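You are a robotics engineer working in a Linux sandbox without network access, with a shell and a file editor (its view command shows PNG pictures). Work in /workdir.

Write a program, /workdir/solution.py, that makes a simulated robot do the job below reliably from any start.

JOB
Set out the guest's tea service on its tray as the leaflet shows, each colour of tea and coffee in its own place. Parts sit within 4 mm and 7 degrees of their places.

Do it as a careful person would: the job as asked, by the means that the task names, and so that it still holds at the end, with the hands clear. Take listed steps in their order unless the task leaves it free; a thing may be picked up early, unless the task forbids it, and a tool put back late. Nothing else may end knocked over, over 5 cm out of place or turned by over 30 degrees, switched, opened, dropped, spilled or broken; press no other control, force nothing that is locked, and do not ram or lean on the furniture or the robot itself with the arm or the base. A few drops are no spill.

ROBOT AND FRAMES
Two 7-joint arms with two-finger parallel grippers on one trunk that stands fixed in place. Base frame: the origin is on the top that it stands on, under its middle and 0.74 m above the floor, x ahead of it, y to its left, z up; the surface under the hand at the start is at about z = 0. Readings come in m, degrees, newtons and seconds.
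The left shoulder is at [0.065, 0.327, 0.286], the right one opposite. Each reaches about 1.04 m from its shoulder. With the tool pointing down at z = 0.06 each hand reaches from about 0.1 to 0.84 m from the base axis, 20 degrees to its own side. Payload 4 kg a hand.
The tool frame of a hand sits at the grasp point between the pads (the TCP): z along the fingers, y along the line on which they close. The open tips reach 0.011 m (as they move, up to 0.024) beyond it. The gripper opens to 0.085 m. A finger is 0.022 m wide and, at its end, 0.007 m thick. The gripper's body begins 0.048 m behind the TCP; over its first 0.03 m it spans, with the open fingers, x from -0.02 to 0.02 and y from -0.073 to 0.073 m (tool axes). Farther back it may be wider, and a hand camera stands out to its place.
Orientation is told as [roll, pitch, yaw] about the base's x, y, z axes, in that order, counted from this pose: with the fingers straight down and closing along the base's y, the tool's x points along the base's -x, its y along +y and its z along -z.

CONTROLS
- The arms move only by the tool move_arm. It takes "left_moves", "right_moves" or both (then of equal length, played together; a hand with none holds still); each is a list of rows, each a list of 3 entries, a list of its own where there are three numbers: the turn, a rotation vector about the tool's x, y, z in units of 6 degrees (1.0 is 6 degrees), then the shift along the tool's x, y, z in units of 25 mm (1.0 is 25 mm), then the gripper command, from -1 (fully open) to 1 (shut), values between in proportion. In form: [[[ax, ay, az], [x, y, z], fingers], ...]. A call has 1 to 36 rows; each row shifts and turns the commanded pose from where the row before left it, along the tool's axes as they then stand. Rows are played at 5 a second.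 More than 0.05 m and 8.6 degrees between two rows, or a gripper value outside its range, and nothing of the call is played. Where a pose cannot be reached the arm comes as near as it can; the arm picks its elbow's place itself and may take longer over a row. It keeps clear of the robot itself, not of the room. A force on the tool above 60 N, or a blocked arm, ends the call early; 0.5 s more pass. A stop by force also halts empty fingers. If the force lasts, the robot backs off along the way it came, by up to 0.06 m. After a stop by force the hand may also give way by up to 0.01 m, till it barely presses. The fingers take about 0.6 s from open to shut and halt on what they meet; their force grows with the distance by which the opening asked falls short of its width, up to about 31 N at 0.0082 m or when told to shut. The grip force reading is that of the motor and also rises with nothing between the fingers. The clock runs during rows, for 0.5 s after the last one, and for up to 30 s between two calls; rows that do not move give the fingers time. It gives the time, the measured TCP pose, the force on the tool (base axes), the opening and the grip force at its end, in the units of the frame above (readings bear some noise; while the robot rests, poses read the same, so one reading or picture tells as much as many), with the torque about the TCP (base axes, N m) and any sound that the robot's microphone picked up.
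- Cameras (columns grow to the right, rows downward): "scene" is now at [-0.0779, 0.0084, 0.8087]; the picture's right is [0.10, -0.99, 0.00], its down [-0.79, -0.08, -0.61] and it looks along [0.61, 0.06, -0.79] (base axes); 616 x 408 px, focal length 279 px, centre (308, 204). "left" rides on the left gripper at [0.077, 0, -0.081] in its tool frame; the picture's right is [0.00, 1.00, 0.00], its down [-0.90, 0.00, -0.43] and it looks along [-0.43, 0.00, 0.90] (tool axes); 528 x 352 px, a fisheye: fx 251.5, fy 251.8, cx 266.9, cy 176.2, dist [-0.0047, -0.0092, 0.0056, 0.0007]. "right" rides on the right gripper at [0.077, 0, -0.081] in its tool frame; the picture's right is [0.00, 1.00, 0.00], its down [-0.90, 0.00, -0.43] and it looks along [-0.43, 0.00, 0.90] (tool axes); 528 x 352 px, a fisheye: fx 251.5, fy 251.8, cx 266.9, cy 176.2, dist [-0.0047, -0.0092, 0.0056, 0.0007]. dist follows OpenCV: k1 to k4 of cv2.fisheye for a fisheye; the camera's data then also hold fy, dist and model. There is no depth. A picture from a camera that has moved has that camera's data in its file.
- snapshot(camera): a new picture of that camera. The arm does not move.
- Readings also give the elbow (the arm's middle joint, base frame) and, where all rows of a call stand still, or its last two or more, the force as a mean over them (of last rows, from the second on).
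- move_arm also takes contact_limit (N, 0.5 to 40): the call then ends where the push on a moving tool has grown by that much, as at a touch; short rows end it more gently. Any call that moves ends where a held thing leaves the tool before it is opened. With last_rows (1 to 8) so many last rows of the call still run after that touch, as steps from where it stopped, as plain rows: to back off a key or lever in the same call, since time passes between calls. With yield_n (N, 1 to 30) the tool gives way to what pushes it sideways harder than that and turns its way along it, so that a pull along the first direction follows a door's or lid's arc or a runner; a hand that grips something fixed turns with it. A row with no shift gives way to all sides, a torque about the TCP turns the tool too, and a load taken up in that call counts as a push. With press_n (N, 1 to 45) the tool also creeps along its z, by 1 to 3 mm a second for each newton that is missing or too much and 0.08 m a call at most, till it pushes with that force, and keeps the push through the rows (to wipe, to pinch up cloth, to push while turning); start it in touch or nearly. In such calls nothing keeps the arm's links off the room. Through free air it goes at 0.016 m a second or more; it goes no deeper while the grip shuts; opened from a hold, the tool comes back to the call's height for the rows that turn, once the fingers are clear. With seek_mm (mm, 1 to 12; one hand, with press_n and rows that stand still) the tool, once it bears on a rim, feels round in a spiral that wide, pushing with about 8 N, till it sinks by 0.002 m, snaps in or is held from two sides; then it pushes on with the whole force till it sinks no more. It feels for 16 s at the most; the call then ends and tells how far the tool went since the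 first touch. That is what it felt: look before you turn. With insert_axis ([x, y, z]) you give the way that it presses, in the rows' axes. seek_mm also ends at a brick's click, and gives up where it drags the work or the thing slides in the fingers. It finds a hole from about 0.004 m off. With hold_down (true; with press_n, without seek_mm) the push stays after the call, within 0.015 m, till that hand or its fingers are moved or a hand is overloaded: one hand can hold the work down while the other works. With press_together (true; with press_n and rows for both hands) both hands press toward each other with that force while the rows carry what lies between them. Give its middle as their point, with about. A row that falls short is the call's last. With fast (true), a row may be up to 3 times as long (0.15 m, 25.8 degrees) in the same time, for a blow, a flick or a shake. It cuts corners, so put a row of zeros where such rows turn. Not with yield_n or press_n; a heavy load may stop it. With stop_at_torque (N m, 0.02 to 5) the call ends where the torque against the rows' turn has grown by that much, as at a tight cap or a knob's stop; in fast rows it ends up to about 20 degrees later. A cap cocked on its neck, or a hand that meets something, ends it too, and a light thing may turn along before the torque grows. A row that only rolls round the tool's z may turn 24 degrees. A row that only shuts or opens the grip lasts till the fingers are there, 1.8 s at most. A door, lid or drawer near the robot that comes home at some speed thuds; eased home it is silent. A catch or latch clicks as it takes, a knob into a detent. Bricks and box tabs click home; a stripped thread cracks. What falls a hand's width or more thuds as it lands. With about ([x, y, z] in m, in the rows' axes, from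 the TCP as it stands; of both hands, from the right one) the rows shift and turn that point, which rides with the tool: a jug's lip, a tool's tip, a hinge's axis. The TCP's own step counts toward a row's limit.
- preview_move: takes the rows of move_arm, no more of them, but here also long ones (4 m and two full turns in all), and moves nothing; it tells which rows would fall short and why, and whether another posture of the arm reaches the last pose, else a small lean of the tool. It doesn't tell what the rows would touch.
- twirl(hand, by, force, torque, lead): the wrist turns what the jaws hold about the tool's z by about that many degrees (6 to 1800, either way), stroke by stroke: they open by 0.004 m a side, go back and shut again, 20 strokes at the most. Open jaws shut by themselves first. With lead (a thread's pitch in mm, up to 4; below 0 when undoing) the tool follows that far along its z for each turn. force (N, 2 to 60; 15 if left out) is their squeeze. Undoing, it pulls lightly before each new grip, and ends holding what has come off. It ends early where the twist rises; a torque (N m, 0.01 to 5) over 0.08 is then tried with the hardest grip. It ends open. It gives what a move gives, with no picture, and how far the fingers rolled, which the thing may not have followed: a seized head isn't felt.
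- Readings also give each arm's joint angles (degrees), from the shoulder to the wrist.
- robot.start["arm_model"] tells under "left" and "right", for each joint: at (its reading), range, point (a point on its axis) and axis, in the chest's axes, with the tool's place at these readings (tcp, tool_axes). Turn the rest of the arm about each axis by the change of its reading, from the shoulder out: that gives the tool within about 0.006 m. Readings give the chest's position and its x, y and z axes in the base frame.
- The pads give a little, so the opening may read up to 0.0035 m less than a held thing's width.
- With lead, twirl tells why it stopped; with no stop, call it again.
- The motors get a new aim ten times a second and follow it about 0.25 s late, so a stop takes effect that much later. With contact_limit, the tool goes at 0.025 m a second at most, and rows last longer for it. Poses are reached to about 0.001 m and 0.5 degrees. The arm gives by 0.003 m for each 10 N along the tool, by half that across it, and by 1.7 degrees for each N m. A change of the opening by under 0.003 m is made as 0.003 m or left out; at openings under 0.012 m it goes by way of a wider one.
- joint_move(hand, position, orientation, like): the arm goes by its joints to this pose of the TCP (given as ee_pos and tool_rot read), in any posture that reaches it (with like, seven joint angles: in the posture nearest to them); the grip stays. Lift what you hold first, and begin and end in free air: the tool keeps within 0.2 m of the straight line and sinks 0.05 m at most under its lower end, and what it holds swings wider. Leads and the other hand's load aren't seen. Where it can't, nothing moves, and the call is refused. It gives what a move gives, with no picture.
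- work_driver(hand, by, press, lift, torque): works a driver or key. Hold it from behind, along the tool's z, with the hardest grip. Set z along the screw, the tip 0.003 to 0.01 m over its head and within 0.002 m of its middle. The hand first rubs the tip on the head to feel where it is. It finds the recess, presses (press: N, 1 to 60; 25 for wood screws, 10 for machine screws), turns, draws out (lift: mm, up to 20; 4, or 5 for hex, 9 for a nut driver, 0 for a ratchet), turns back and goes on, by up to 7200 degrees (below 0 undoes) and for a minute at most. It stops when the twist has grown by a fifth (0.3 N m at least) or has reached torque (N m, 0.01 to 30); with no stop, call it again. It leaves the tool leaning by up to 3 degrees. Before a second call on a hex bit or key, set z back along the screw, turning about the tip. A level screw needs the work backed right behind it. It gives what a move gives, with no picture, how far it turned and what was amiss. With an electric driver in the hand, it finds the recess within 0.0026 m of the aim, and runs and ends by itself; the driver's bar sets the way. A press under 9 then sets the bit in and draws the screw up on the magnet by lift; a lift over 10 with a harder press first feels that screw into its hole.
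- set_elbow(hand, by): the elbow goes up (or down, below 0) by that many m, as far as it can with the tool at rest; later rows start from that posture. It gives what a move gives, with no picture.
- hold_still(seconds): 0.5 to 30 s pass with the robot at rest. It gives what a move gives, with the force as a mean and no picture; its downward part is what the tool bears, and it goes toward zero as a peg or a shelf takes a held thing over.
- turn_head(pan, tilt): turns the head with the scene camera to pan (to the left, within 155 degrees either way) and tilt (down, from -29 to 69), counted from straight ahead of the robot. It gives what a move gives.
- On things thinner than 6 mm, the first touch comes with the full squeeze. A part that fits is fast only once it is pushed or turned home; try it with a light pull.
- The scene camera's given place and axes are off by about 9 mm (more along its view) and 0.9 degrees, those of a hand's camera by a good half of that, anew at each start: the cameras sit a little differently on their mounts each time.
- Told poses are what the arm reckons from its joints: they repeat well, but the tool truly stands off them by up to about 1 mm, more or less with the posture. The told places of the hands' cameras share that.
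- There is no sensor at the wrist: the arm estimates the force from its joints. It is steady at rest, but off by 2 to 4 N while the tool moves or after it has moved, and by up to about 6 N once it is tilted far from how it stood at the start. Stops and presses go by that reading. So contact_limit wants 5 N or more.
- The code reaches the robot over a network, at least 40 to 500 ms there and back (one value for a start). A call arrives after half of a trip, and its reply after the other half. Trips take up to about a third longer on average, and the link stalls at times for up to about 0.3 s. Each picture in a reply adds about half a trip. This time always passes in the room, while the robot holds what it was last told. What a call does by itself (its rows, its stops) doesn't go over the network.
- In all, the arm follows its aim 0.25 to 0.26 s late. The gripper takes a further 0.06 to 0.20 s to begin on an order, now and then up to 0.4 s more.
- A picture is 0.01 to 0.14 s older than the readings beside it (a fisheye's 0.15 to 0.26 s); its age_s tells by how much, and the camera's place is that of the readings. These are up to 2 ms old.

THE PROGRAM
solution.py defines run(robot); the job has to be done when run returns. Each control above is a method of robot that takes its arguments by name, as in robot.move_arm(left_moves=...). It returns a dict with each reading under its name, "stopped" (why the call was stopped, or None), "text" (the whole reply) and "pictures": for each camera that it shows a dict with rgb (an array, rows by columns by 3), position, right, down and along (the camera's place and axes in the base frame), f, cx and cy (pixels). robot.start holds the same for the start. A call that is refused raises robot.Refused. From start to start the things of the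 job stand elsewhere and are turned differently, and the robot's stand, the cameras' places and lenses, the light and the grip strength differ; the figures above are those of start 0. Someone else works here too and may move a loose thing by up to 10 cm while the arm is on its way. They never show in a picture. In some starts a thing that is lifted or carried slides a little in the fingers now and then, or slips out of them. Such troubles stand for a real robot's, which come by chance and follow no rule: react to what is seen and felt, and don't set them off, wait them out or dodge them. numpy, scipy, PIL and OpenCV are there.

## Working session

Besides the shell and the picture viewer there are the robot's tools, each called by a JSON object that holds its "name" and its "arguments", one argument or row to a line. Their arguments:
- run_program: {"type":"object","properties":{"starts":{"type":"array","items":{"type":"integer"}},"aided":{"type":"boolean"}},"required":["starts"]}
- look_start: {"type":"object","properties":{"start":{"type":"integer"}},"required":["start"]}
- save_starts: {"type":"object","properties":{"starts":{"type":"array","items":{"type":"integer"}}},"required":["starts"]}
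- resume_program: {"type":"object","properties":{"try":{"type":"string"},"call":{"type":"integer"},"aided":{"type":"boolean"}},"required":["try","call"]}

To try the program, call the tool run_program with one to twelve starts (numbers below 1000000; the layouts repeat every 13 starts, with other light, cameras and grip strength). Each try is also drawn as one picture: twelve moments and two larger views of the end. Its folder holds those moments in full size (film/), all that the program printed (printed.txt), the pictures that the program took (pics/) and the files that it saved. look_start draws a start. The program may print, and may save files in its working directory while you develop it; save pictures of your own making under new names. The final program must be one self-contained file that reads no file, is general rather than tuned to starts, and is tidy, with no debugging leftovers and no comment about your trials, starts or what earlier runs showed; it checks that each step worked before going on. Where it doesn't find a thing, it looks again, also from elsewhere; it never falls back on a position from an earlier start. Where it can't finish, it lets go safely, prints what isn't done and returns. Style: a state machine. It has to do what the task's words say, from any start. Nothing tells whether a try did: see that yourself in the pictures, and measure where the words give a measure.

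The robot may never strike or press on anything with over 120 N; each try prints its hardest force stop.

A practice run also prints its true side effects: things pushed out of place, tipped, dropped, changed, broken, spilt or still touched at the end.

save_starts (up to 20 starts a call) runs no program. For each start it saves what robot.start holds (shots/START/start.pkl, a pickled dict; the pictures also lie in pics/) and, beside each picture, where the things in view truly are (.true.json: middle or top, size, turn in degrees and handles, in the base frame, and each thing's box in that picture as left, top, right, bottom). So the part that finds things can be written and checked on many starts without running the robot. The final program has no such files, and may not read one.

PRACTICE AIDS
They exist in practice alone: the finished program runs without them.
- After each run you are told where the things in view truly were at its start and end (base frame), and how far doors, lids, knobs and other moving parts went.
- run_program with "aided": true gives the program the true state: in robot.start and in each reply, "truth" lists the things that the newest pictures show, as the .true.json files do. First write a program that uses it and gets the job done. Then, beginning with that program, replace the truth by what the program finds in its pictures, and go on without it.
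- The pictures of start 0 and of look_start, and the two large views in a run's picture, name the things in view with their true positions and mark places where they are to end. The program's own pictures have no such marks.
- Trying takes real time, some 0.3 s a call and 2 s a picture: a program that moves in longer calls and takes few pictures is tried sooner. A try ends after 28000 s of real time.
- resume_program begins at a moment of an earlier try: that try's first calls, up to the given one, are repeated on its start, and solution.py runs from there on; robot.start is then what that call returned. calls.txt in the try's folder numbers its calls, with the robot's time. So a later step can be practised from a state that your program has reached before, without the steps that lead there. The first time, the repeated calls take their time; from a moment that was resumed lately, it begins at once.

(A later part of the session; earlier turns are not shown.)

```bash
cd /workdir && cat src/d_vision.py src/e_parts.py
```

```text
# --------------------------------------------------------------------------- pictures

TONES = np.array([[1 / 3, 1.4, -0.6], [1 / 3, -1.4, -0.6], [1 / 3, 0.0, 1.2]], np.float32)
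POCKET_HUE = np.array([0.065, -0.115])


@dataclass(frozen=True)
class Hue:
    """A colour: its palest and deepest tint as (log r/g, log b/g), and the spread about them.

    light: the brightness, as a share of a picture's usual one, that rules the colour out, and that fully suits it."""

    pale: tuple
    deep: tuple
    spread: float
    light: tuple = (-1.0, 0.0)


WHITE = Hue((0.0, 0.02), (0.0, -0.02), 0.028, light=(0.3, 0.55))


def doubled(normals):
    """Directions with their angles doubled, so that opposite ones agree."""
    return np.c_[normals[:, 0] ** 2 - normals[:, 1] ** 2, 2 * normals[:, 0] * normals[:, 1]]


def told_camera(picture):
    """A camera's pose as its picture tells it: x to the right, y down, z along the view."""
    axes = np.array([picture[name] for name in ("right", "down", "along")], float)
    return Pose(picture["position"], Rotation.from_matrix(axes.T).as_matrix())


class View:
    """A picture with its camera. A hand camera rides on the arm's tool, so its pose is taken from there."""

    def __init__(self, picture, arm=None):
        self.rgb = np.asarray(picture["rgb"], np.float32)
        self.focal = np.array([picture["f"], picture.get("fy", picture["f"])])
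        self.centre = np.array([picture["cx"], picture["cy"]])
        self.dist = picture["dist"] if picture.get("model") == "fisheye" else None
        self.tool, self.opening, self.cast = (arm.pose, arm.opening, arm.cast) if arm else (None, None, np.zeros(2))
        self.place(self.tool @ arm.mount if arm else told_camera(picture), rough=not (arm and arm.calibrated))
        self.tones = cv2.GaussianBlur(self.rgb, (0, 0), 0.7) @ TONES
        dx, dy = (cv2.Sobel(self.tones, cv2.CV_32F, *order) / 8 for order in ((1, 0), (0, 1)))
        energy = (dx * dx + dy * dy).sum(axis=2)
        self.grain = float(np.sqrt(np.median(energy[60:260, 120:400])))
        floor = (1.5 * self.grain + 0.015 * self.tones[..., 0]) ** 2
        flow = np.dstack([(dx * dx - dy * dy).sum(axis=2), 2 * (dx * dy).sum(axis=2)])
        self.flow = cv2.GaussianBlur(flow / (energy + floor)[..., None], (0, 0), 0.8)
        soft = cv2.GaussianBlur(self.rgb, (0, 0), 1.2)
        logs = np.log(soft + 6)
        self.chroma, self.glare = logs[..., ::2] - logs[..., 1:2], soft.min(axis=2) > 225
        self.maps = {}

    def likeness(self, hue):
        """How like the hue each pixel is, from 0 to 1."""
        if hue not in self.maps:
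            pale, deep, (poor, good) = np.array(hue.pale), np.array(hue.deep), hue.light
            apart = (self.chroma - self.cast) * ~self.glare[..., None] - pale
            apart -= np.clip(apart @ (deep - pale) / np.sum((deep - pale) ** 2), 0, 1)[..., None] * (deep - pale)
            light = self.tones[..., 0] / np.median(self.tones[..., 0][~self.blocked])
            self.maps[hue] = (np.exp(-0.5 * (apart ** 2).sum(axis=2) / hue.spread ** 2)
                              * np.clip((light - poor) / (good - poor), 0, 1)).astype(np.float32)
        return self.maps[hue]

    def place(self, camera, rough=False):
        """Sets the camera's pose, and with it the pixels that the fingers and the picture's border block."""
        self.eye, self.axes = camera.p, camera.R.T
        height, width = self.rgb.shape[:2]
        blocked = np.ones((height, width), np.uint8)
        blocked[4:-4, 4:-4] = 0
        if self.dist is not None:
            rows, columns = np.ogrid[:height, :width]
            blocked[np.hypot(columns - self.centre[0], rows - self.centre[1]) > self.focal[0]] = 1
        if self.tool is not None:
            fingers = np.zeros_like(blocked)
            for slabs in hand(round(self.opening / MM)).pieces[:4]:
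                for corners in self.project(self.tool(slabs.corners)):
                    cv2.fillConvexPoly(fingers, cv2.convexHull(corners.round().astype(np.int32)), 1)
            size = 37 if rough else 9
            blocked |= cv2.dilate(fingers, np.ones((size, size), np.uint8))
        self.blocked = blocked.astype(bool)

    def project(self, points):
        local = (np.asarray(points) - self.eye) @ self.axes.T
        if self.dist is None:
            return self.centre + self.focal * local[..., :2] / np.maximum(local[..., 2:], 1e-3)
        side = np.maximum(np.hypot(local[..., 0], local[..., 1]), 1e-12)
        angle = np.arctan2(side, local[..., 2]).clip(max=1.4)
        bent = angle * np.polyval([*self.dist[::-1], 1.0], angle * angle)
        return self.centre + self.focal * local[..., :2] * (bent / side)[..., None]

    def cells(self, pixels):
        """Row and column of each pixel, kept inside the picture."""
        height, width = self.blocked.shape
        return ((pixels[..., 1] + 0.5).astype(int).clip(0, height - 1),
                (pixels[..., 0] + 0.5).astype(int).clip(0, width - 1))

    def sees(self, points):
        return ~self.blocked[self.cells(self.project(points))]

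    def trace(self, points, tangents):
        """Where edge points show, their normals there, and the pixels they move across per metre of shift."""
        pixels = self.project(points)
        slopes = (self.project(points[:, None] + 1e-5 * np.eye(3)) - pixels[:, None]) / 1e-5
        normals = unit(np.einsum("nk,nki->ni", tangents, slopes))[:, ::-1] * [-1, 1]
        return pixels, normals, np.einsum("nki,ni->nk", slopes, normals)

    def nearest_edges(self, pixels, normals, span, two_toned=False, masked=True):
        """The offset along each normal to the best edge within span pixels, and whether there is one.

        With two_toned, only edges count that get darker along the normal; with masked, none on the fingers."""
        steps = np.arange(-span - 1.5, span + 1.6, 0.5)
        grid = (pixels[:, None] + normals[:, None] * steps[:, None]).astype(np.float32)
        tones = cv2.remap(self.tones, grid[..., 0], grid[..., 1], cv2.INTER_CUBIC)
        change = tones[:, :-2] - tones[:, 2:]
        strength = change[..., 0] if two_toned else np.linalg.norm(change, axis=2)
        before, here, after = strength[:, :-2], strength[:, 1:-1], strength[:, 2:]
        steps, grid = steps[2:-2], grid[:, 2:-2]
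        cells = self.cells(grid)
        aligned = (self.flow[cells] * doubled(normals)[:, None]).sum(axis=2)
        merit = (np.sqrt(here.clip(0)) * (here >= before) * (here > after) * (aligned > 0.25)
                 * ~(self.blocked[cells] & masked) * np.exp(-0.8 * (steps / span) ** 2))
        best, rows = merit.argmax(axis=1), np.arange(len(pixels))
        a, b, c = before[rows, best], here[rows, best], after[rows, best]
        return steps[best] + 0.25 * (a - c) / np.minimum(a - 2 * b + c, -1e-9), merit[rows, best] > 0


def unhidden(points, view, others):
    """Which of the points neither the fingers nor the others (pairs of solid and pose) hide."""
    seen = view.sees(points)
    for other, place in others:
        inverse = place.inverse
        seen[seen] = ~other.hides(inverse(points[seen]), inverse(view.eye), slack=-1 * MM)
    return seen


def visible_outline(solid, pose, view, others=()):
    """Points and tangents of the solid's edges that show in the view."""
    points, tangents = solid.outline(pose.inverse(view.eye))
    points, tangents = pose(points), tangents @ pose.R.T
    seen = unhidden(points, view, others)
    return points[seen], tangents[seen]


def agreement(solid, pose, view, shifts, most=70):
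    """For each shift of the pose: the summed agreement of outline and picture, and how much of the outline shows."""
    points, tangents = solid.outline(pose.inverse(view.eye))
    pick = np.linspace(0, len(points) - 1, min(most, len(points))).astype(int)
    points, tangents = pose(points[pick]), tangents[pick] @ pose.R.T
    _, normals, _ = view.trace(points, tangents)
    cells = view.cells(view.project(points + shifts[:, None]))
    seen = ~view.blocked[cells]
    fits = (view.flow[cells] * doubled(normals)).sum(axis=2)
    return (fits * seen).mean(axis=1), seen.mean(axis=1)


def grid(half_x, half_y, step, heights=(0.0,)):
    xs, ys = (np.arange(-int(half / step), int(half / step) + 1) * step for half in (half_x, half_y))
    return np.array(list(itertools.product(xs, ys, heights)))


def robust_solve(J, offsets, scale, stiffness, drift, weights=1.0):
    """The step that best explains the offsets (pixels), held back toward where the unknowns began."""
    step = np.zeros(J.shape[1])
    for _ in range(5):
        w = weights / (1 + ((offsets - J @ step) / scale) ** 2)
        step = np.linalg.solve((J.T * w) @ J + np.diag(stiffness), (J.T * w) @ offsets - stiffness * drift)
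    return step


@dataclass
class Fit:
    pose: Pose
    support: float
    count: int


def align(solid, pose, views, slack, spans=(4, 2.5, 1.5, 1.5), others=(), axes=np.eye(3), pivot=None, focus=None):
    """Moves the solid until its outline lies on the pictures' edges.

    slack tells how freely it may shift along (mm) and turn about (degrees) the given axes, through pivot.
    With focus, edges near that point count most."""
    slack = np.maximum(np.r_[np.array(slack[:3]) * MM, np.radians(slack[3:])], 1e-7)
    pivot = pose(solid.middle) if pivot is None else pivot
    drift, support, count = np.zeros(6), 0.0, 0
    for span in spans:
        rows, offsets, weights, count = [], [], [], 0
        for view in views:
            points, tangents = visible_outline(solid, pose, view, others)
            if len(points) < 5:
                continue
            pixels, normals, slopes = view.trace(points, tangents)
            offset, found = view.nearest_edges(pixels, normals, span, solid.two_toned)
            rows.append(np.c_[slopes @ axes, np.cross(points - pivot, slopes) @ axes][found])
            offsets.append(offset[found])
            distance = np.linalg.norm(points[found] - focus, axis=1) if focus is not None else 0 * offset[found]
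            weights.append(1 / (1 + (distance / 0.07) ** 2))
            count += len(points)
        if not rows or sum(map(len, rows)) < 8:
            return Fit(pose, 0.0, count)
        J, offsets = np.vstack(rows), np.concatenate(offsets)
        step = robust_solve(J, offsets, max(0.5, span / 3), 1 / slack ** 2, drift, np.concatenate(weights))
        support = float((np.abs(offsets - J @ step) < 1.0).sum() / count)
        pose = pose.turned(axes @ step[3:], pivot).shifted(axes @ step[:3])
        pivot, drift = pivot + axes @ step[:3], drift + step
    return Fit(pose, support, count)


def seek_tray(views, near, reach, spread):
    """The level pose, within reach (m, x and y) and spread (degrees) of near, at which the tray shows best."""
    distance = min(np.linalg.norm(view.eye - near.p) for view in views)
    shifts, guesses = grid(*reach, 0.003 + 0.004 * distance), []
    for yaw in range(-spread, spread + 1, 2 if distance < 0.6 else 4):
        pose = level(*near.p, near.yaw + yaw)
        scores = np.mean([agreement(TRAY, pose, view, shifts, 150)[0] for view in views], axis=0)
        guesses.append((scores.max(), pose.shifted(shifts[scores.argmax()])))
    return max(guesses, key=lambda pair: pair[0])


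def calibrate(views, mount, tray, known):
    """Refines a hand camera's pose in the tool's frame from pictures of the tray and the open pads.

    The tray's pose is refined with it, unless that is known."""
    drift = np.zeros(9)
    stiffness = 1 / np.r_[[8 * MM] * 3, [0.015] * 3, [0.05 * MM if known else 1.0] * 3] ** 2
    for span, on_pads in ((12, 0), (12, 0), (9, 0), (7, 0), (5, 0), (3, 0), (3, 6), (3, 4), (2, 2.5), (1.5, 2), (1.5, 1.5)):
        rows, offsets, count = [], [], 0
        for view in views:
            outlines = [(*visible_outline(TRAY, tray, view), span, True),
                        (view.tool(PAD_EDGES[0]), PAD_EDGES[1] @ view.tool.R.T, on_pads, False)]
            for points, tangents, reach, of_tray in outlines:
                if len(points) < 5 or not reach:
                    continue
                pixels, normals, slopes = view.trace(points, tangents)
                offset, found = view.nearest_edges(pixels, normals, reach, True, masked=of_tray)
                moved = np.c_[slopes[:, :2], np.cross(points - tray.p, slopes)[:, 2]] * of_tray
                rows.append(np.c_[-slopes @ view.axes.T, -np.cross(points - view.eye, slopes) @ view.axes.T, moved][found])
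                offsets.append(offset[found])
                count += len(points)
        if count < 100:
            return mount, Fit(tray, 0.0, count)
        J, offsets = np.vstack(rows), np.concatenate(offsets)
        step = robust_solve(J, offsets, max(0.5, span / 4, on_pads / 3), stiffness, drift)
        mount, drift = mount @ Pose(step[:3], turn(step[3:6])), drift + step
        tray = tray.turned(step[8] * EZ, tray.p).shifted([*step[6:8], 0])
        for view in views:
            view.place(view.tool @ mount)
    return mount, Fit(tray, float((np.abs(offsets - J @ step) < 1.0).sum() / count), count)


def colour_cast(views, tray):
    """A camera's colour cast, from the pale floors of the tray's pockets."""
    centres = SAUCER_POCKETS + [(row, column) for row in CAPSULE_ROWS.values() for column in CAPSULE_COLUMNS]
    points = tray(np.vstack([circle(6, FLOOR, MM, centre)[0] for centre in centres]))
    samples = [view.chroma[view.cells(view.project(points[view.sees(points)]))] for view in views]
    return np.median(np.vstack(samples), axis=0) - POCKET_HUE


# --------------------------------------------------------------------------- the parts and their places

PITCHES = (0, 10, -10, 20, -20, *range(30, 136, 15), *range(-30, -136, -15))
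ALL_ROUND = tuple(range(-180, 180, 15))


@dataclass(frozen=True)
class Hold:
    """How the jaws take a part, in mm and degrees in the part's frame.

    The finger tips pass one of the spots by one of the depths and to one of the sides. The jaws close along y (along z
    if endwise), turned by one of the yaws, and lean about that line by one of the pitches. With feel, the tips first
    touch down."""

    width: float
    squeeze: float
    spots: tuple
    depths: tuple
    yaws: tuple = (0,)
    pitches: tuple = PITCHES
    sides: tuple = (0,)
    endwise: bool = False
    feel: bool = False


@dataclass(frozen=True, eq=False)
class Kind:
    """A sort of part.

    fold: in how many turns about its upright axis it looks the same (0 for round).
    lying: the tilts at which it rests when it has fallen over, and rolls: its turns about its own axis then.
    body: the part without its handle."""

    name: str
    solid: Solid
    hue: Hue
    fold: int
    lying: tuple = ()
    holds: tuple = ()
    body: Solid = None
    rolls: tuple = (0, 180)

    @property
    def thin(self):
        """Whether the part is a thin plate, which stands only in its holder or its slot."""
        return any(hold.width < 6 for hold in self.holds)

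    @property
    def turns(self):
        return [Pose(R=about(EZ, yaw)) for yaw in range(0, 360, 360 // (self.fold or 24))]


BY_SIDES = (Hold(37.4, 4.5, ((0, 0, 46),), (10, 7, 4)),)
BY_WAIST = (Hold(28.4, 4.5, ((0, 0, 15),), (6, 3, 0)),)

LOWER = Kind("lower divider", LOWER_DIVIDER, Hue((0.14, -0.28), (0.2, -0.6), 0.06), 2, (90,),
             (Hold(3, 3, ((0, 0, 24),), (8,)),))
UPPER = Kind("upper divider", UPPER_DIVIDER, Hue((0.3, 0.06), (0.7, 0.02), 0.07), 2, (90,),
             (Hold(3, 3, ((20, 0, 30), (-20, 0, 30)), (10,)),))
BREAKFAST = Kind("breakfast tea", CARTON, Hue((0.65, -0.06), (1.1, -0.08), 0.08), 4, (90,), BY_SIDES)
MINT = Kind("mint tea", CARTON, Hue((-0.35, -0.29), (-0.6, -0.5), 0.07), 4, (90,), BY_SIDES)
CAMOMILE = Kind("camomile tea", CARTON, Hue((0.13, -0.72), (0.17, -1.15), 0.07), 4, (90,), BY_SIDES)
BERRY = Kind("berry tea", CARTON, Hue((0.23, 0.4), (0.42, 0.7), 0.07), 4, (90,), BY_SIDES)
MILK = Kind("milk pot", MILK_POT, Hue((0.0, 0.0), (-0.05, 0.09), 0.035), 0, (79, 180),
            (Hold(36.4, 4.0, ((0, 0, 25.5),), (13, 9, 6)),))
TEAL = Kind("teal capsule", CAPSULE, Hue((-0.7, 0.03), (-2.6, 0.1), 0.14), 0, (102,), BY_WAIST)
GOLD = Kind("gold capsule", CAPSULE, Hue((0.12, -0.42), (0.25, -1.1), 0.09), 0, (102,), BY_WAIST)
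WELCOME = Kind("welcome card", CARD, Hue((0.0, -0.04), (0.025, -0.085), 0.022), 2, (90,),
               (Hold(4, 4, ((0, 0, 72),), (12,)),))
WATER = Kind("water bottle", BOTTLE, Hue((-0.22, 0.17), (-0.36, 0.25), 0.03), 0, (90,),
             (Hold(29, 12, ((0, 0, 125.5),), (11,)),))
PLATE = Kind("saucer", SAUCER, WHITE, 0, (),
             (Hold(34, 9, ((0, 34.5, 12), (0, -34.5, 12)), (2,), pitches=(0,), feel=True),))
COFFEE_CUP = Kind("cup", CUP, WHITE, 1, (86,),
                  (Hold(56, 9, ((0, 0, 48), (0, 0, 36), (0, 0, 26)), (16, 8, 4), yaws=ALL_ROUND),
                   Hold(56, 9, ((0, 0, 28),), (8,), (0, 180), ALL_ROUND, sides=(17, -17), endwise=True)),
                  CUP_BODY, (50, -50))

# Things of the room that are no part of the job, and have to be left alone.
BYSTANDERS = [Kind("case", CASE, Hue((-0.06, -0.19), (-0.11, -0.28), 0.04), 2),
              Kind("booklet", BOOKLET, Hue((0.0, 0.0), (0.03, -0.07), 0.025, light=(1.0, 1.2)), 2),
              Kind("beaker", BEAKER, Hue((0.0, 0.05), (0.02, -0.03), 0.06, light=(0.7, 0.45)), 0)]


@dataclass(eq=False)
class Thing:
    """A part where it was seen last; studied once it has been looked at there from all sides."""

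    kind: Kind
    pose: Pose
    merit: float = 0.0
    studied: bool = False

    @property
    def fallen(self):
        return self.pose.tilt > 35

    @property
    def upright(self):
        return self.pose.tilt < 9

    @property
    def middle(self):
        return self.pose(self.kind.solid.middle)

    @property
    def shape(self):
        return self.kind.solid, self.pose


@dataclass(frozen=True, eq=False)
class Place:
    """Where a part belongs, in mm and degrees in the tray's frame.

    entry is how deep the part goes in; drops are the heights from which it may be let go there."""

    kind: Kind
    at: tuple
    yaw: float
    entry: float
    drops: tuple = (0,)

    def on(self, tray):
        return tray @ level(*np.array(self.at) * MM, self.yaw)

    def holds(self, thing, tray):
        """Whether the part sits in this place."""
        off = self.on(tray).inverse @ thing.pose
        return (thing.kind is self.kind and np.hypot(*off.p[:2]) < 4 * MM and abs(off.p[2]) < 3 * MM and off.tilt < 6
                and (not self.kind.fold or abs(wrap(off.yaw, 360 / self.kind.fold)) < 6))


def carton_place(kind, x, y):
    return Place(kind, (BOX[0] + 24.2 * x, BOX[1] + 24.2 * y, 8), 0, 40, drops=(0, 3, 6))


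LEAFLET_STEPS = [
    Place(LOWER, (*BOX, 8), 90, 26),
    Place(UPPER, (*BOX, 8), 0, 32),
    carton_place(BREAKFAST, -1, -1), carton_place(MINT, -1, 1),
    carton_place(CAMOMILE, 1, -1), carton_place(BERRY, 1, 1),
    *(Place(kind, (CAPSULE_ROWS[kind.name], column, 7), 0, 8)
      for kind in (MILK, TEAL, GOLD) for column in CAPSULE_COLUMNS),
    *(Place(WATER, (*pocket, 7), 0, 20) for pocket in BOTTLE_POCKETS),
    Place(WELCOME, (*CARD_SLOT, 7.5), 90, 20),
    *(Place(PLATE, (*pocket, 7), 0, 8) for pocket in SAUCER_POCKETS),
    *(Place(COFFEE_CUP, (*pocket, 16), 90, 5) for pocket in SAUCER_POCKETS),
]
```

```bash
cd /workdir && cat src/f_finding.py
```

```text
# --------------------------------------------------------------------------- the table and what stands on it

CELL = 3 * MM
TILE = 0.05
TABLE_HUE = Hue((0.055, -0.085), (0.08, -0.125), 0.02)
MAT_HUE = Hue((-0.11, 0.11), (-0.16, 0.15), 0.025)


def tints(views, points, hue, blur=1.0):
    """For each view and point: how like the hue the picture is there, and how much that view counts."""
    likeness, weights = [], []
    for view in views:
        at = view.cells(view.project(points))
        likeness.append(cv2.GaussianBlur(view.likeness(hue), (0, 0), blur)[at])
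        weights.append(~view.blocked[at] / np.linalg.norm(points - view.eye, axis=1) ** 2)
    return np.array(likeness), np.array(weights)


def mean_tint(views, points, hue, blur=1.0):
    likeness, weights = tints(views, points, hue, blur)
    return (likeness * weights).sum(axis=0) / (weights.sum(axis=0) + 1)


def clearance(points, shapes, enough=0.03):
    """The least distance from the points to the shapes (pairs of solid and pose), up to enough."""
    least = enough
    for solid, pose in shapes:
        near = points[np.linalg.norm(points - pose(solid.middle), axis=1) < solid.reach + least]
        if len(near):
            least = min(least, solid.distance(pose.inverse(near)).min())
    return least


class Table:
    """What stays put: the top, the tray, the mats, the leaflet, and things that are no part of the job."""

    def __init__(self, tray, views):
        self.tray = tray
        self.frame = tray @ Pose([-0.45, -0.7, 0])
        self.size = (250, 440)
        self.cells = self.frame(np.array(list(np.ndindex(*self.size, 1))) * CELL)
        self.leaflet = self.find_leaflet(views)
        self.mats = self.find_mats(views)
        self.holders = []
        taken = self.under([(TRAY, tray), *self.mats], 6 * MM)
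        bare = self.opened(mean_tint(views, self.cells, TABLE_HUE) > 0.5) | taken
        labels, _ = ndimage.label(bare)
        self.top = np.zeros(self.size, bool)
        self.top[ndimage.find_objects(labels)[labels[self.index(tray.p)] - 1]] = True
        local = self.leaflet.inverse(self.cells)
        self.behind_leaflet = ((local[:, 2] < 0) & (np.abs(local[:, 1]) < 0.216)).reshape(self.size)
        self.clutter = np.zeros((0, 3))

    def index(self, points):
        at = np.round(self.frame.inverse(points)[..., :2] / CELL).astype(int)
        return at[..., 0].clip(0, self.size[0] - 1), at[..., 1].clip(0, self.size[1] - 1)

    def opened(self, mask, size=3):
        return ndimage.binary_opening(mask.reshape(self.size), np.ones((size, size)))

    def under(self, shapes, margin):
        """The cells that the shapes stand over."""
        mask = np.zeros(self.size, np.uint8)
        for solid, pose in shapes:
            cv2.fillConvexPoly(mask, cv2.convexHull(np.c_[self.index(pose(solid.skin))[::-1]].astype(np.int32)), 1)
        return ndimage.distance_transform_edt(mask == 0) * CELL <= margin

    def find_leaflet(self, views):
        shifts, best = grid(0.07, 0.1, 4 * MM), []
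        for yaw in np.arange(-12, 12.1, 1.2):
            pose = self.tray @ Pose([-0.19, 0, 8 * MM], about(EZ, yaw) @ about(EY, 59))
            fits, seen = np.sum([agreement(LEAFLET, pose, view, shifts, 80) for view in views], axis=0)
            score = fits / (seen + 0.2)
            best.append((score.max(), pose.shifted(shifts[score.argmax()])))
        score, pose = max(best, key=lambda pair: pair[0])
        if score < 0.2:
            raise Trouble("the leaflet's stand was not found")
        return align(LEAFLET, pose, views, (10, 10, 0, 0, 0, 3)).pose

    def find_mats(self, views):
        labels, count = ndimage.label(self.opened(mean_tint(views, self.cells + EZ * MAT, MAT_HUE) > 0.4))
        patches = [self.cells[labels.ravel() == label] for label in range(1, count + 1)]
        mats = []
        for side in (-1, 1):
            own = [patch for patch in patches
                   if len(patch) > 150 and 0.15 < side * self.tray.inverse(patch.mean(axis=0))[1] < 0.46]
            if own:
                centre, size, yaw = cv2.minAreaRect(np.vstack(own)[:, :2].astype(np.float32))
                x, y = (np.array(size) + CELL) / 2 / MM
                mats.append((Solid(Block((-x, -y, 0), (x, y, MAT / MM))), level(*centre, 0, yaw)))
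        return mats

    def map_clutter(self, views, things):
        """Notes where things stand that are no part of the job, from the colour of the top."""
        bare = np.zeros(len(self.cells), bool)
        for hue, z in ((TABLE_HUE, 0.0), (MAT_HUE, MAT)):
            likeness, weights = tints(views, self.cells + EZ * z, hue)
            bare |= ((likeness > 0.3) & (weights > 0)).any(axis=0)
        known = self.under([(TRAY, self.tray), *self.mats, *(thing.shape for thing in things)], 12 * MM)
        strange = (~bare & (weights > 0).any(axis=0)).reshape(self.size) & ~known & ~self.behind_leaflet
        strange = self.opened(strange & ndimage.binary_erosion(self.top, iterations=5), 5)
        spread = np.indices(self.size).sum(axis=0) % 2 == 0
        self.clutter = np.vstack([self.cells[(strange & spread).ravel()] + EZ * z for z in (0.02, 0.04, 0.06, 0.08)])

    def inside_mat(self, points):
        """How far the points lie inside a mat's border; below zero outside."""
        return np.max([np.full(len(points), -1.0)] + [(mat.pieces[0].half - np.abs(pose.inverse(points)))[:, :2].min(axis=1)
                                                      for mat, pose in self.mats], axis=0)

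    def on_tray(self, point):
        return bool((np.abs(self.tray.inverse(point)) < TRAY.pieces[0].half)[:2].all())

    def supports(self, points):
        """The lowest and the highest level at which a part may stand at each of the points."""
        local, inside = self.tray.inverse(points), self.inside_mat(points)
        deck = np.max([(np.abs(local - piece.middle) < piece.half)[:, :2].all(axis=1) * 2 * piece.half[2]
                       for piece in TRAY.pieces], axis=0)
        return np.c_[np.where(deck > 0, 7.5 * MM, MAT * (inside > 6 * MM)), np.maximum(deck, MAT * (inside > -0.02))]

    @property
    def shapes(self):
        return [(TRAY, self.tray), (LEAFLET_STAND, self.leaflet), *self.mats, *self.holders]


# --------------------------------------------------------------------------- finding the parts

def best_views(views, point, most=3):
    """The views that show a point best, each with a weight."""
    weighed = [(view.eye[2] ** 0.5 / np.linalg.norm(view.eye - point) ** 2.5, view) for view in views
               if view.sees(point + grid(0.02, 0.02, 0.02)).mean() > 0.3]
    weighed = sorted(weighed, key=lambda pair: -pair[0])[:most]
    return [(weight / weighed[0][0], view) for weight, view in weighed]


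def edge_fits(solid, pose, view, others=()):
    """How well each visible point of the outline lies on an edge of the picture, from -1 to 1."""
    points, tangents = visible_outline(solid, pose, view, others)
    if len(points) < 3:
        return np.zeros(0)
    pixels, normals, _ = view.trace(points, tangents)
    return (view.flow[view.cells(pixels)] * doubled(normals)).sum(axis=1)


def evidence(kind, pose, views, others=()):
    """How well the pictures bear out the part at this pose: its edges, its colour, and how much of it shows."""
    edges = colour = shown = tinted = 0.0
    for weight, view in best_views(views, pose(kind.solid.middle)):
        fits = edge_fits(kind.solid, pose, view, others)
        share = weight / len(kind.solid.outline(pose.inverse(view.eye))[0])
        edges, shown = edges + share * fits.sum(), shown + share * len(fits)
        core = pose(kind.solid.core)
        core = core[unhidden(core, view, others)]
        colour += weight * view.likeness(kind.hue)[view.cells(view.project(core))].sum()
        tinted += weight * len(core)
    return edges / (shown + 0.05), colour / (tinted + 2), shown


def merit(kind, pose, views, others=()):
    """One figure for the evidence. Colour counts less with a cup, whose inside may lie in deep shade."""
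    edges, colour, shown = evidence(kind, pose, views, others)
    return edges * min(1.0, (0.8 if kind.body else 0.5) + colour / 0.7) if shown > 0.2 else 0.0


def stances(kind, fallen):
    """The ways a part may be turned, standing or lying."""
    step = np.degrees(4.5 * MM / kind.solid.reach)
    if fallen:
        return [about(EZ, yaw) @ about(EY, tilt) @ about(EZ, 90) for tilt in kind.lying
                for yaw in (np.arange(0, 360, 1.4 * step) if tilt < 180 else [0])]
    return [about(EZ, yaw) for yaw in (np.arange(0, 360 / kind.fold, step) if kind.fold > 1 else [0])]


def rest_height(solid, R):
    return -(solid.skin @ R[2]).min()


def suspects(kind, fallen, cells, views, table):
    """The poses at which the part's outline and colour best match the pictures, best first."""
    body, turns = kind.body or kind.solid, stances(kind, fallen)
    if kind.thin and not fallen:
        cells = cells[table.inside_mat(cells) > 0.01]
    if not turns or not len(cells):
        return []
    floors = table.supports(cells)
    height = rest_height(body, turns[0]) + body.core.mean(axis=0) @ turns[0][2]
    middles = cells + EZ * (floors.mean(axis=1) + height)[:, None]
    tint = mean_tint(views, middles, kind.hue, blur=2.0)
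    chosen = np.flatnonzero(tint > 0.18)
    keys = np.floor(cells[chosen, :2] / TILE) @ [1000, 1]
    tiles = sorted((chosen[keys == key] for key in np.unique(keys)), key=lambda tile: -np.sort(tint[tile])[-30:].sum())
    found = []
    for tile in tiles[:200 if len(turns) == 1 else 20]:
        twice = tile[floors[tile, 1] > floors[tile, 0]]
        spots = np.vstack([cells[tile] + EZ * floors[tile, :1], cells[twice] + EZ * floors[twice, 1:]])
        centre, seeing, best = spots.mean(axis=0), best_views(views, middles[tile].mean(axis=0)), []
        for R in turns:
            pose = Pose(centre - R @ body.middle * [1, 1, 0] + EZ * rest_height(body, R), R)
            total, shown = np.zeros(len(spots)), 0.25
            for weight, view in seeing:
                fits, seen = agreement(body, pose, view, spots - centre, most=50)
                total, shown = total + weight * fits, shown + weight * seen
            score = total / shown + 0.2 * tint[np.r_[tile, twice]]
            best.append((score.max(), pose.shifted(spots[score.argmax()] - centre)))
        found += sorted(best, key=lambda pair: -pair[0])[:2 if fallen else 1]
    return [pose for _, pose in sorted(found, key=lambda pair: -pair[0])]


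def with_handle(pose, views):
    """Turns a cup about its axis to where the pictures show its handle: by its edges, and as white beside the cup."""
    def score(turned):
        total = 0.0
        for view in views:
            rod = turned(HANDLE.pieces[0].points)
            rod = rod[unhidden(rod + 0.1 * unit(rod - view.eye), view, [(CUP_BODY, pose)])]
            total += (edge_fits(HANDLE, turned, view, [(CUP_BODY, pose)]) - 0.2).sum()
            total += 0.6 * (view.likeness(WHITE)[view.cells(view.project(rod))] - 0.5).sum()
        return total

    turns = [pose @ Pose(R=about(EZ, spin)) for spin in range(0, 360, 5)]
    return max((turned for turned in turns if turned(HANDLE.skin)[:, 2].min() > -6 * MM), key=score, default=pose)


def afloat(solid, pose, table):
    """How far the part's lowest point lies over the levels at which it may rest there, or under them."""
    skin = pose(solid.skin)
    lowest = skin[skin[:, 2].argmin()]
    low, high = table.supports(lowest[None])[0]
    return lowest[2] - np.clip(lowest[2], low, low if 5 < pose.tilt < 35 and not table.on_tray(lowest) else high)


def settle(kind, pose, views, table, others=(), spans=(4, 2.5, 1.5, 1.5)):
    """Fits a part to the pictures: level on what is under it, unless a tilted pose is clearly better."""
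    solid = kind.solid
    views = [view for _, view in best_views(views, pose(solid.middle))]
    spin = 6 if kind.fold else 0
    starts, fits = [pose], []
    if pose.tilt < 35:
        middle = pose(solid.middle)
        floors = table.supports(middle[None])[0]
        for floor in set(floors):
            flat = level(*middle[:2], floor, pose.yaw) @ Pose(-solid.middle * [1, 1, 0])
            flat = align(solid, flat, views, (6, 6, 0, 0, 0, spin), spans, others).pose
            fits.append((merit(kind, flat, views, others) * 1.06, flat))
        if floors[0] < floors[1] and not kind.thin:
            flat = max(fits, key=lambda pair: pair[0])[1]
            for yaw in range(0, 360, 45):
                astride = flat.turned(about(EZ, yaw) @ EX * (floors[1] - floors[0]) / solid.reach * 0.7, flat(solid.middle))
                astride = astride.at_height(floors[0] + rest_height(solid, astride.R))
                starts.append(align(solid, astride, views, (6, 6, 0, 0, 0, 0), spans, others).pose)
    for start in starts:
        free = align(solid, start, views, (6, 6, 4, 10, 10, spin), spans if start is pose else spans[-3:], others,
                     axes=start.R).pose
        doubt = np.clip(15 * (abs(afloat(solid, free, table)) - 2 * MM), 0, 0.12)
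        fits.append((merit(kind, free, views, others) * (1 - doubt), free))
    score, pose = max(fits, key=lambda pair: pair[0])
    return Thing(kind, pose, score)


def seated(place, tray, views, others, favour=0.06):
    """The part with its foot in its place, where it may lean a little: a list of one, if the pictures show it there."""
    kind, fits = place.kind, []
    views = [view for _, view in best_views(views, place.on(tray).p)]
    for lean in (0, -2.5, 2.5) if kind is WELCOME else (0,):
        start = place.on(tray) @ Pose(R=about(EX, lean))
        slack = (1.2, 1.2, 0.3, 1.5, 1.5, {0: 0, 2: 0.5}.get(kind.fold, 4))
        pose = align(kind.solid, start, views, slack, (5, 3, 1.5, 1.5), others, pivot=start.p).pose
        fits.append((merit(kind, pose, views, others), pose))
    score, pose = max(fits, key=lambda pair: pair[0])
    return [Thing(kind, pose, score * (1.06 + favour))] if score > 0.35 else []


def overlap(thing, other):
    """Whether two parts claim the same room."""
    apart = np.linalg.norm(thing.middle - other.middle)
    return apart < 0.015 or apart < 0.15 and any(
        clearance(a.pose(np.vstack([a.kind.solid.core, a.kind.solid.skin])), [b.shape]) < -1.2 * MM - 0.04 * apart
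        for a, b in ((thing, other), (other, thing)))


def detect(wanted, views, table, known, near=None):
    """Looks in the views for the wanted parts (a list of kinds), clear of the known ones: standing, then lying."""
    found, guesses = [], []
    for fallen, enough in ((False, 0.52), (True, 0.4)):
        missing = list(wanted)
        for thing in found:
            missing.remove(thing.kind)
        free = ndimage.binary_dilation(table.top, iterations=2) & ~table.behind_leaflet
        cells = table.cells[(free & ~table.under([thing.shape for thing in known + found], 0)).ravel()]
        if near is not None:
            cells = cells[np.linalg.norm((cells - near)[:, :2], axis=1) < 0.16]
        for kind in dict.fromkeys(missing):
            for pose in suspects(kind, fallen, cells, views, table)[:2 * missing.count(kind) + 3]:
                others = [thing.shape for thing in known + found if np.linalg.norm(thing.pose.p - pose.p) < 0.15]
                if kind.body:
                    seeing = [view for _, view in best_views(views, pose.p)]
                    pose = align(kind.body, pose, seeing, (6, 6, 3, 4, 4, 0), axes=pose.R).pose
                    pose = with_handle(pose, seeing)
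                if merit(kind, pose, views, others) > 0.15:
                    guesses.append(settle(kind, pose, views, table, others))
        for guess in sorted(guesses, key=lambda thing: -thing.merit):
            if guess.merit > enough and guess.kind in missing and not any(overlap(guess, other) for other in known + found):
                missing.remove(guess.kind)
                found.append(guess)
    return found


def in_hand(thing, held, view, keen):
    """The held part's pose in the tool's frame, from a picture.

    The part may have slid along the pads or swung about the line between them; keen takes any sign of that.
    A heavy part that was picked up from its side is likely to have swung."""
    kind, solid, pose, closing = thing.kind, thing.kind.solid, view.tool @ held, view.tool.R[:, 1]
    endwise = abs(closing @ pose.R[:, 2]) > 0.7
    upright = view.tool.R[:, 2] if endwise else pose.R[:, 2]
    axes, spin = np.c_[np.cross(closing, upright), closing, upright], 3 * (kind.fold == 1 and not endwise)
    most_doubt = 0.08 if thing.fallen and kind in (COFFEE_CUP, WATER) else 1.0

    def fitted(start, slack):
        fit = align(solid, start, [view], slack, (5, 3, 1.5, 1.5), axes=axes, pivot=start(solid.middle * EZ))
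        return merit(kind, fit.pose, [view]) + 0.1 * np.log(fit.count + 1), fit.pose

    if kind.thin:
        return held
    steady = fitted(pose, (1.0, 0.5, 0, 0, 0, spin))
    shifts, starts = grid(0.014, 0.014, 0.002)[:, :2] @ view.tool.R[:, ::2].T, [pose]
    for swing in range(-60, 61, 4):
        swung = pose.turned(closing * np.radians(swing), view.tool(EZ * 0.01))
        fits, seen = agreement(solid, swung, view, shifts)
        starts.append(swung.shifted(shifts[(fits / (seen + 0.4) - 3 * np.linalg.norm(shifts, axis=1)).argmax()]))
    choices = [(steady[0] + 0.06 * (not keen), steady[1])]
    for start in starts:
        score, slid = fitted(start, (3, 0.4, 4, 0, 6, spin))
        moved = slid.apart(pose, solid.core)
        choices.append((score - min(6 * moved + (moved / 0.035) ** 2, most_doubt), slid))
    return view.tool.inverse @ max(choices, key=lambda pair: pair[0])[1]
```

```bash
cd /workdir && cat src/g_planning.py
```

```text
# --------------------------------------------------------------------------- planning

ROOMY = 6 * MM
LIFT = 0.07


def inside_box(points, low, high):
    return points[((points > low) & (points < high)).all(axis=1)]


class Obstacles:
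    """What a hand and its load have to keep clear of: known shapes, and points on other things."""

    def __init__(self, shapes, clutter):
        self.shapes, self.clutter = shapes, clutter
        self.skins = [pose(solid.skin) for solid, pose in shapes]
        self.boxes = [(skin.min(axis=0), skin.max(axis=0)) for skin in self.skins]

    def gaps(self, solid, pose, enough):
        """The distances from the solid to the table and to each shape that is nearer than enough."""
        points, inverse = pose(solid.skin), pose.inverse
        low, high = points.min(axis=0) - enough, points.max(axis=0) + enough
        gaps = [points[:, 2].min()]
        for (other, place), skin, (least, most) in zip(self.shapes, self.skins, self.boxes):
            if (low < most).all() and (high > least).all():
                mine, theirs = inside_box(points, least - enough, most + enough), inside_box(skin, low, high)
                gaps.append(min(other.distance(place.inverse(mine)).min(initial=enough),
                                solid.distance(inverse(theirs)).min(initial=enough)))
        return np.minimum(gaps, enough)

    def crowding(self, solid, pose):
        """How much of the clutter is in the solid's way."""
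        near = self.clutter[np.linalg.norm(self.clutter - pose(solid.middle), axis=1) < solid.reach]
        return np.clip(1 - solid.distance(pose.inverse(near)) / ROOMY, 0, 2).sum()

    def clear(self, solid, pose, margin):
        return self.gaps(solid, pose, margin).min() >= margin


@lru_cache(maxsize=None)
def grips(kind):
    """The ways to hold the part: each a cost, a hold, and the tool's pose in the part's frame."""
    own, found = Obstacles([(kind.solid, Pose(EZ))], None), []
    for hold in kind.holds:
        for spot, depth, side, yaw, pitch in itertools.product(hold.spots, hold.depths, hold.sides, hold.yaws, hold.pitches):
            R = about(EX, 90 * hold.endwise) @ pointing(180 + yaw, pitch)
            grip = Pose((np.array(spot) + R @ [side, 0, depth - tip_reach(hold.width)]) * MM, R)
            if hold.feel or all(own.clear(hand(hold.width + gap, hold.width), grip.shifted(EZ), 2.5 * MM) for gap in (8, 16)):
                cost = 1.5 * kind.holds.index(hold) + 0.35 * hold.depths.index(depth) + 0.1 * hold.spots.index(spot)
                found.append((cost + (yaw / 160) ** 2 * (not hold.endwise), hold, grip))
    return found


def lean_cost(R):
    """What speaks against the tool's axes: its lean, and the slope of the line on which it closes."""
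    lean, slope = angle_between(R[:, 2], -EZ), abs(np.degrees(np.arcsin(R[2, 1])))
    return (lean / 25) ** 2 + (slope / 14) ** 2 if lean < 70 and slope < 40 else np.inf


def links_clear(arm, joints, obstacles):
    """Whether the arm's links keep well off everything at these joint angles."""
    points = arm.chain.forward(np.radians(joints))[1]
    links = np.vstack([np.linspace(points[a], points[b], 12) for a, b in ((1, 3), (3, 5), (5, 6))])
    return clearance(links, obstacles.shapes, 0.07) >= 0.07


def reach_cost(arm, tool, obstacles):
    """What speaks against the arm's posture at a pose of the tool, and the angle of its last joint there."""
    posture = arm.chain.posture(tool)
    if (posture is None or arm.chain.posture(tool.shifted(EZ * LIFT), margin=2) is None
            or not links_clear(arm, posture, obstacles)):
        return np.inf, 0.0
    stretched, straight_wrist = max(0, 35 - posture[3]) / 15, max(0, 15 - abs(posture[5])) / 10
    return stretched ** 2 + straight_wrist ** 2 + (posture[6] / 220) ** 4, posture[6]


@dataclass
class Stance:
    """One end of a move: the part's pose, the opening (mm) of the jaws around it and the angle of the last joint."""

    cost: float
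    part: Pose
    opening: float
    wrist: float


def stances_at(arm, poses, grip, hold, obstacles, gaps, drops=(0,)):
    """The ways in which the arm can have the part at each of the poses; gaps maps a finger's gap to its cost."""
    found = []
    for pose in poses:
        cost = lean_cost(pose.R @ grip.R)
        if cost < np.inf:
            reach, wrist = reach_cost(arm, pose @ grip, obstacles)
            cost += reach
        options = []
        for drop, (gap, extra) in itertools.product(drops, gaps.items()):
            extra += 0.12 * drop
            if cost == np.inf or options and min(option.cost for option in options) <= cost + extra:
                continue
            part, opening = pose.shifted(EZ * drop * MM), max(hold.width + 2 * gap, 13)
            jaws = hand(opening, hold.width)
            room = obstacles.gaps(jaws, part @ grip, ROOMY)
            if room.min() > -1 * MM and (abs(pose.R[2] @ grip.R[:, 1]) < 0.1 or all(
                    obstacles.clear(jaws, way_out(part @ grip, (part @ grip).p[2] + rise), 2 * MM) for rise in (0.02, 0.04))):
                extra += 4 * ((1 - room / ROOMY) ** 3).sum() + 8 * max(0.0, 0.5 - room.min() / MM)
                extra += 2 * np.log1p(obstacles.crowding(jaws, part @ grip))
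                options.append(Stance(cost + extra, part, opening, wrist))
        found += sorted(options, key=lambda option: option.cost)[:1]
    return found


PICK_GAPS = {7: 0.0, 5: 0.2, 3: 0.8, 2: 1.6}
RELEASE_GAPS = {5: 0.0, 3: 0.1, 1.7: 0.4}


@dataclass
class Plan:
    """How an arm brings a part to a place, or to a free spot if place is None.

    grip is the tool's pose in the part's frame, goal the part's pose when it is let go; openings are in mm."""

    cost: float
    arm: Arm
    thing: Thing
    hold: Hold
    grip: Pose
    goal: Pose
    taking: float
    leaving: float
    place: Place = None

    @property
    def entry(self):
        """Over how long a way down the part is guided at its goal."""
        return (self.place.entry if self.place else 12) * MM

    @property
    def leeway(self):
        """How far short of its goal the part may stop; in a shallow pocket it would then hang on the rim."""
        return 2.2 * MM if self.entry < 10 * MM else self.entry / 2

    @property
    def drop(self):
        return self.goal.p[2] - self.place.at[2] * MM if self.place else 0.0


def plan_move(thing, goals, place, arms, obstacles, limit=np.inf):
    """The cheapest way to bring the part to one of the goals, or None; arms maps each arm to the cost of using it."""
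    kind, best = thing.kind, None
    starts = [thing.pose @ turned for turned in kind.turns]
    bounds = [(rank + min(lean_cost(start.R @ grip.R) for start in starts)
               + min(lean_cost(goal.R @ grip.R) for goal in goals) + extra, rank + extra, arm, hold, grip)
              for rank, hold, grip in grips(kind) for arm, extra in arms.items()]
    for bound, cost, arm, hold, grip in sorted(bounds, key=lambda entry: entry[0]):
        if bound >= limit:
            break
        picks = stances_at(arm, starts, grip, hold, obstacles, PICK_GAPS)
        puts = picks and stances_at(arm, goals, grip, hold, obstacles, RELEASE_GAPS, place.drops if place else (0,))
        for pick, put in itertools.product(picks, puts):
            total = cost + pick.cost + put.cost + abs(pick.wrist - put.wrist) / 300
            if total < (best.cost if best else limit):
                turned = thing.pose.inverse @ pick.part
                best = Plan(total, arm, thing, hold, turned @ grip, put.part @ turned.inverse,
                            pick.opening, put.opening, place)
                limit = min(limit, 0.8 * total - 0.2)
    return best


def plan_put(plan, held, goals, place, obstacles):
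    """The plan changed to the cheapest of the goals for a part that is already in the hand, or None."""
    arm, drops = plan.arm, place.drops if place else (0,)
    puts = stances_at(arm, goals, held.inverse, plan.hold, obstacles, RELEASE_GAPS, drops)
    put = min(puts, key=lambda stance: stance.cost + abs(stance.wrist - arm.joints[6]) / 100, default=None)
    return put and replace(plan, goal=put.part, leaving=put.opening, place=place)


def free_spots(thing, table, shapes, count=3):
    """Level spots near the part that have the most room around them."""
    taken = table.under([(TRAY, table.tray), *table.holders, *shapes], 0) | table.behind_leaflet | ~table.top
    taken[table.index(table.clutter)] = True
    room = ndimage.distance_transform_edt(~taken).ravel() * CELL
    inside, size = table.inside_mat(table.cells), min(thing.kind.solid.reach, 0.05)
    score = np.minimum(room, 0.1) - 0.08 * np.linalg.norm(table.cells - thing.middle, axis=1)
    score[(room < size + 0.012) | (np.abs(inside) < size)] = -np.inf
    spots = []
    while len(spots) < count and score.max() > -np.inf:
        best = score.argmax()
        spots.append(table.cells[best] + EZ * MAT * (inside[best] > 0))
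        score[np.linalg.norm(table.cells - spots[-1], axis=1) < 0.06] = -np.inf
    return spots


def resting(kind, spots, turns):
    """The part's poses on each of the spots, turned to each of the given axes."""
    return [Pose(spot - R @ kind.solid.middle * [1, 1, 0] + EZ * rest_height(kind.body or kind.solid, R), R)
            for spot in spots for R in turns]


def standing_on(spots, kind):
    return resting(kind, spots, [about(EZ, yaw) for yaw in range(0, 360, 30)])


def lying_on(spots, kind):
    """Poses of the part on its side with its top toward the robot, from which it can be stood up."""
    return resting(kind, spots, [about(EZ, yaw) @ about(EY, kind.lying[0]) @ about(EZ, roll)
                                 for yaw in (150, 180, 210) for roll in kind.rolls])


def way_out(tool, height):
    """The tool's pose drawn up to a height, square to the line on which the jaws close."""
    up = EZ - tool.R[:, 1] * tool.R[2, 1]
    return tool.shifted(up * (height - tool.p[2]) / up[2])


def hover_route(arm, tool, obstacles):
    """Poses on either side of a grasp and then above it, as low as the open hand passes over everything."""
    behind = tool.shifted(-tool.R[:, 2] * 0.045)
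    sides = [behind.shifted(tool.R[:, 1] * [1, 1, 0] * side) for side in (-0.04, 0.04)]
    for height in np.arange(tool.p[2] + 0.045, 0.3, 0.01):
        route = [arm.raised(pose, height) for pose in (*sides, way_out(tool, height))]
        passed = [Pose(point, tool.R) for a, b in zip(route, route[1:]) for point in np.linspace(a.p, b.p, 7)]
        if all(obstacles.clear(hand(85), pose, 0.015) and not obstacles.crowding(hand(85), pose) for pose in passed):
            return route
    raise Trouble("there is no room for the hand over the part")


def roomiest(tool, obstacles, loads):
    """The tool's pose shifted a little sideways, away from what its loads brush against."""
    def crowded(shift):
        gaps = np.concatenate([obstacles.gaps(solid, tool.shifted(shift) @ held, 8 * MM) for solid, held in loads])
        return (8 * MM - gaps).sum() + 0.2 * np.linalg.norm(shift)

    return tool.shifted(min(grid(8 * MM, 8 * MM, 4 * MM), key=crowded))


def carrying_route(arm, goal, obstacles, loads):
    """Poses up, across and down to goal, as low as clears everything; loads are solids with their poses in the tool."""
    start = arm.aimed
    for height in np.arange(min(start.p[2], goal.p[2]), 0.5, 0.008):
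        up, over = arm.raised(start, height), arm.raised(goal, height)
        across = [up, *arm.line(up, over, arm.joints, 0.015)[0]]
        if all(obstacles.clear(solid, pose @ held, 0.016) and not obstacles.crowding(solid, pose.shifted(-0.05 * EZ) @ held)
               for solid, held in loads for pose in across):
            return [start.at_height(min(up.p[2], start.p[2] + LIFT)), up, over,
                    goal.at_height(min(over.p[2], goal.p[2] + LIFT)), goal]
    raise Trouble("there is no free way")


def viewpoint(arm, target, distance, side):
    """A pose from which the hand camera looks at target, the hand turned by about side from the line of the arm."""
    azimuth = heading(target - arm.chain.shoulder)
    choices = sorted((abs(tilt - 12) / 15 + abs(wrap(yaw - side)) / 40, tilt, yaw)
                     for tilt in (12, 0, 25, -15, -30) for yaw in range(0, 360, 15))
    for _, tilt, yaw in choices:
        R = pointing(azimuth + yaw, 25.5 - tilt)
        pose = Pose(target - R @ (CAMERA + distance * GAZE), R)
        pose = pose.at_height(max(pose.p[2], 0.33 if pose.p[0] < 0.42 else 0.2))
        if arm.chain.posture(pose, margin=8) is not None:
            return pose
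    return None
```

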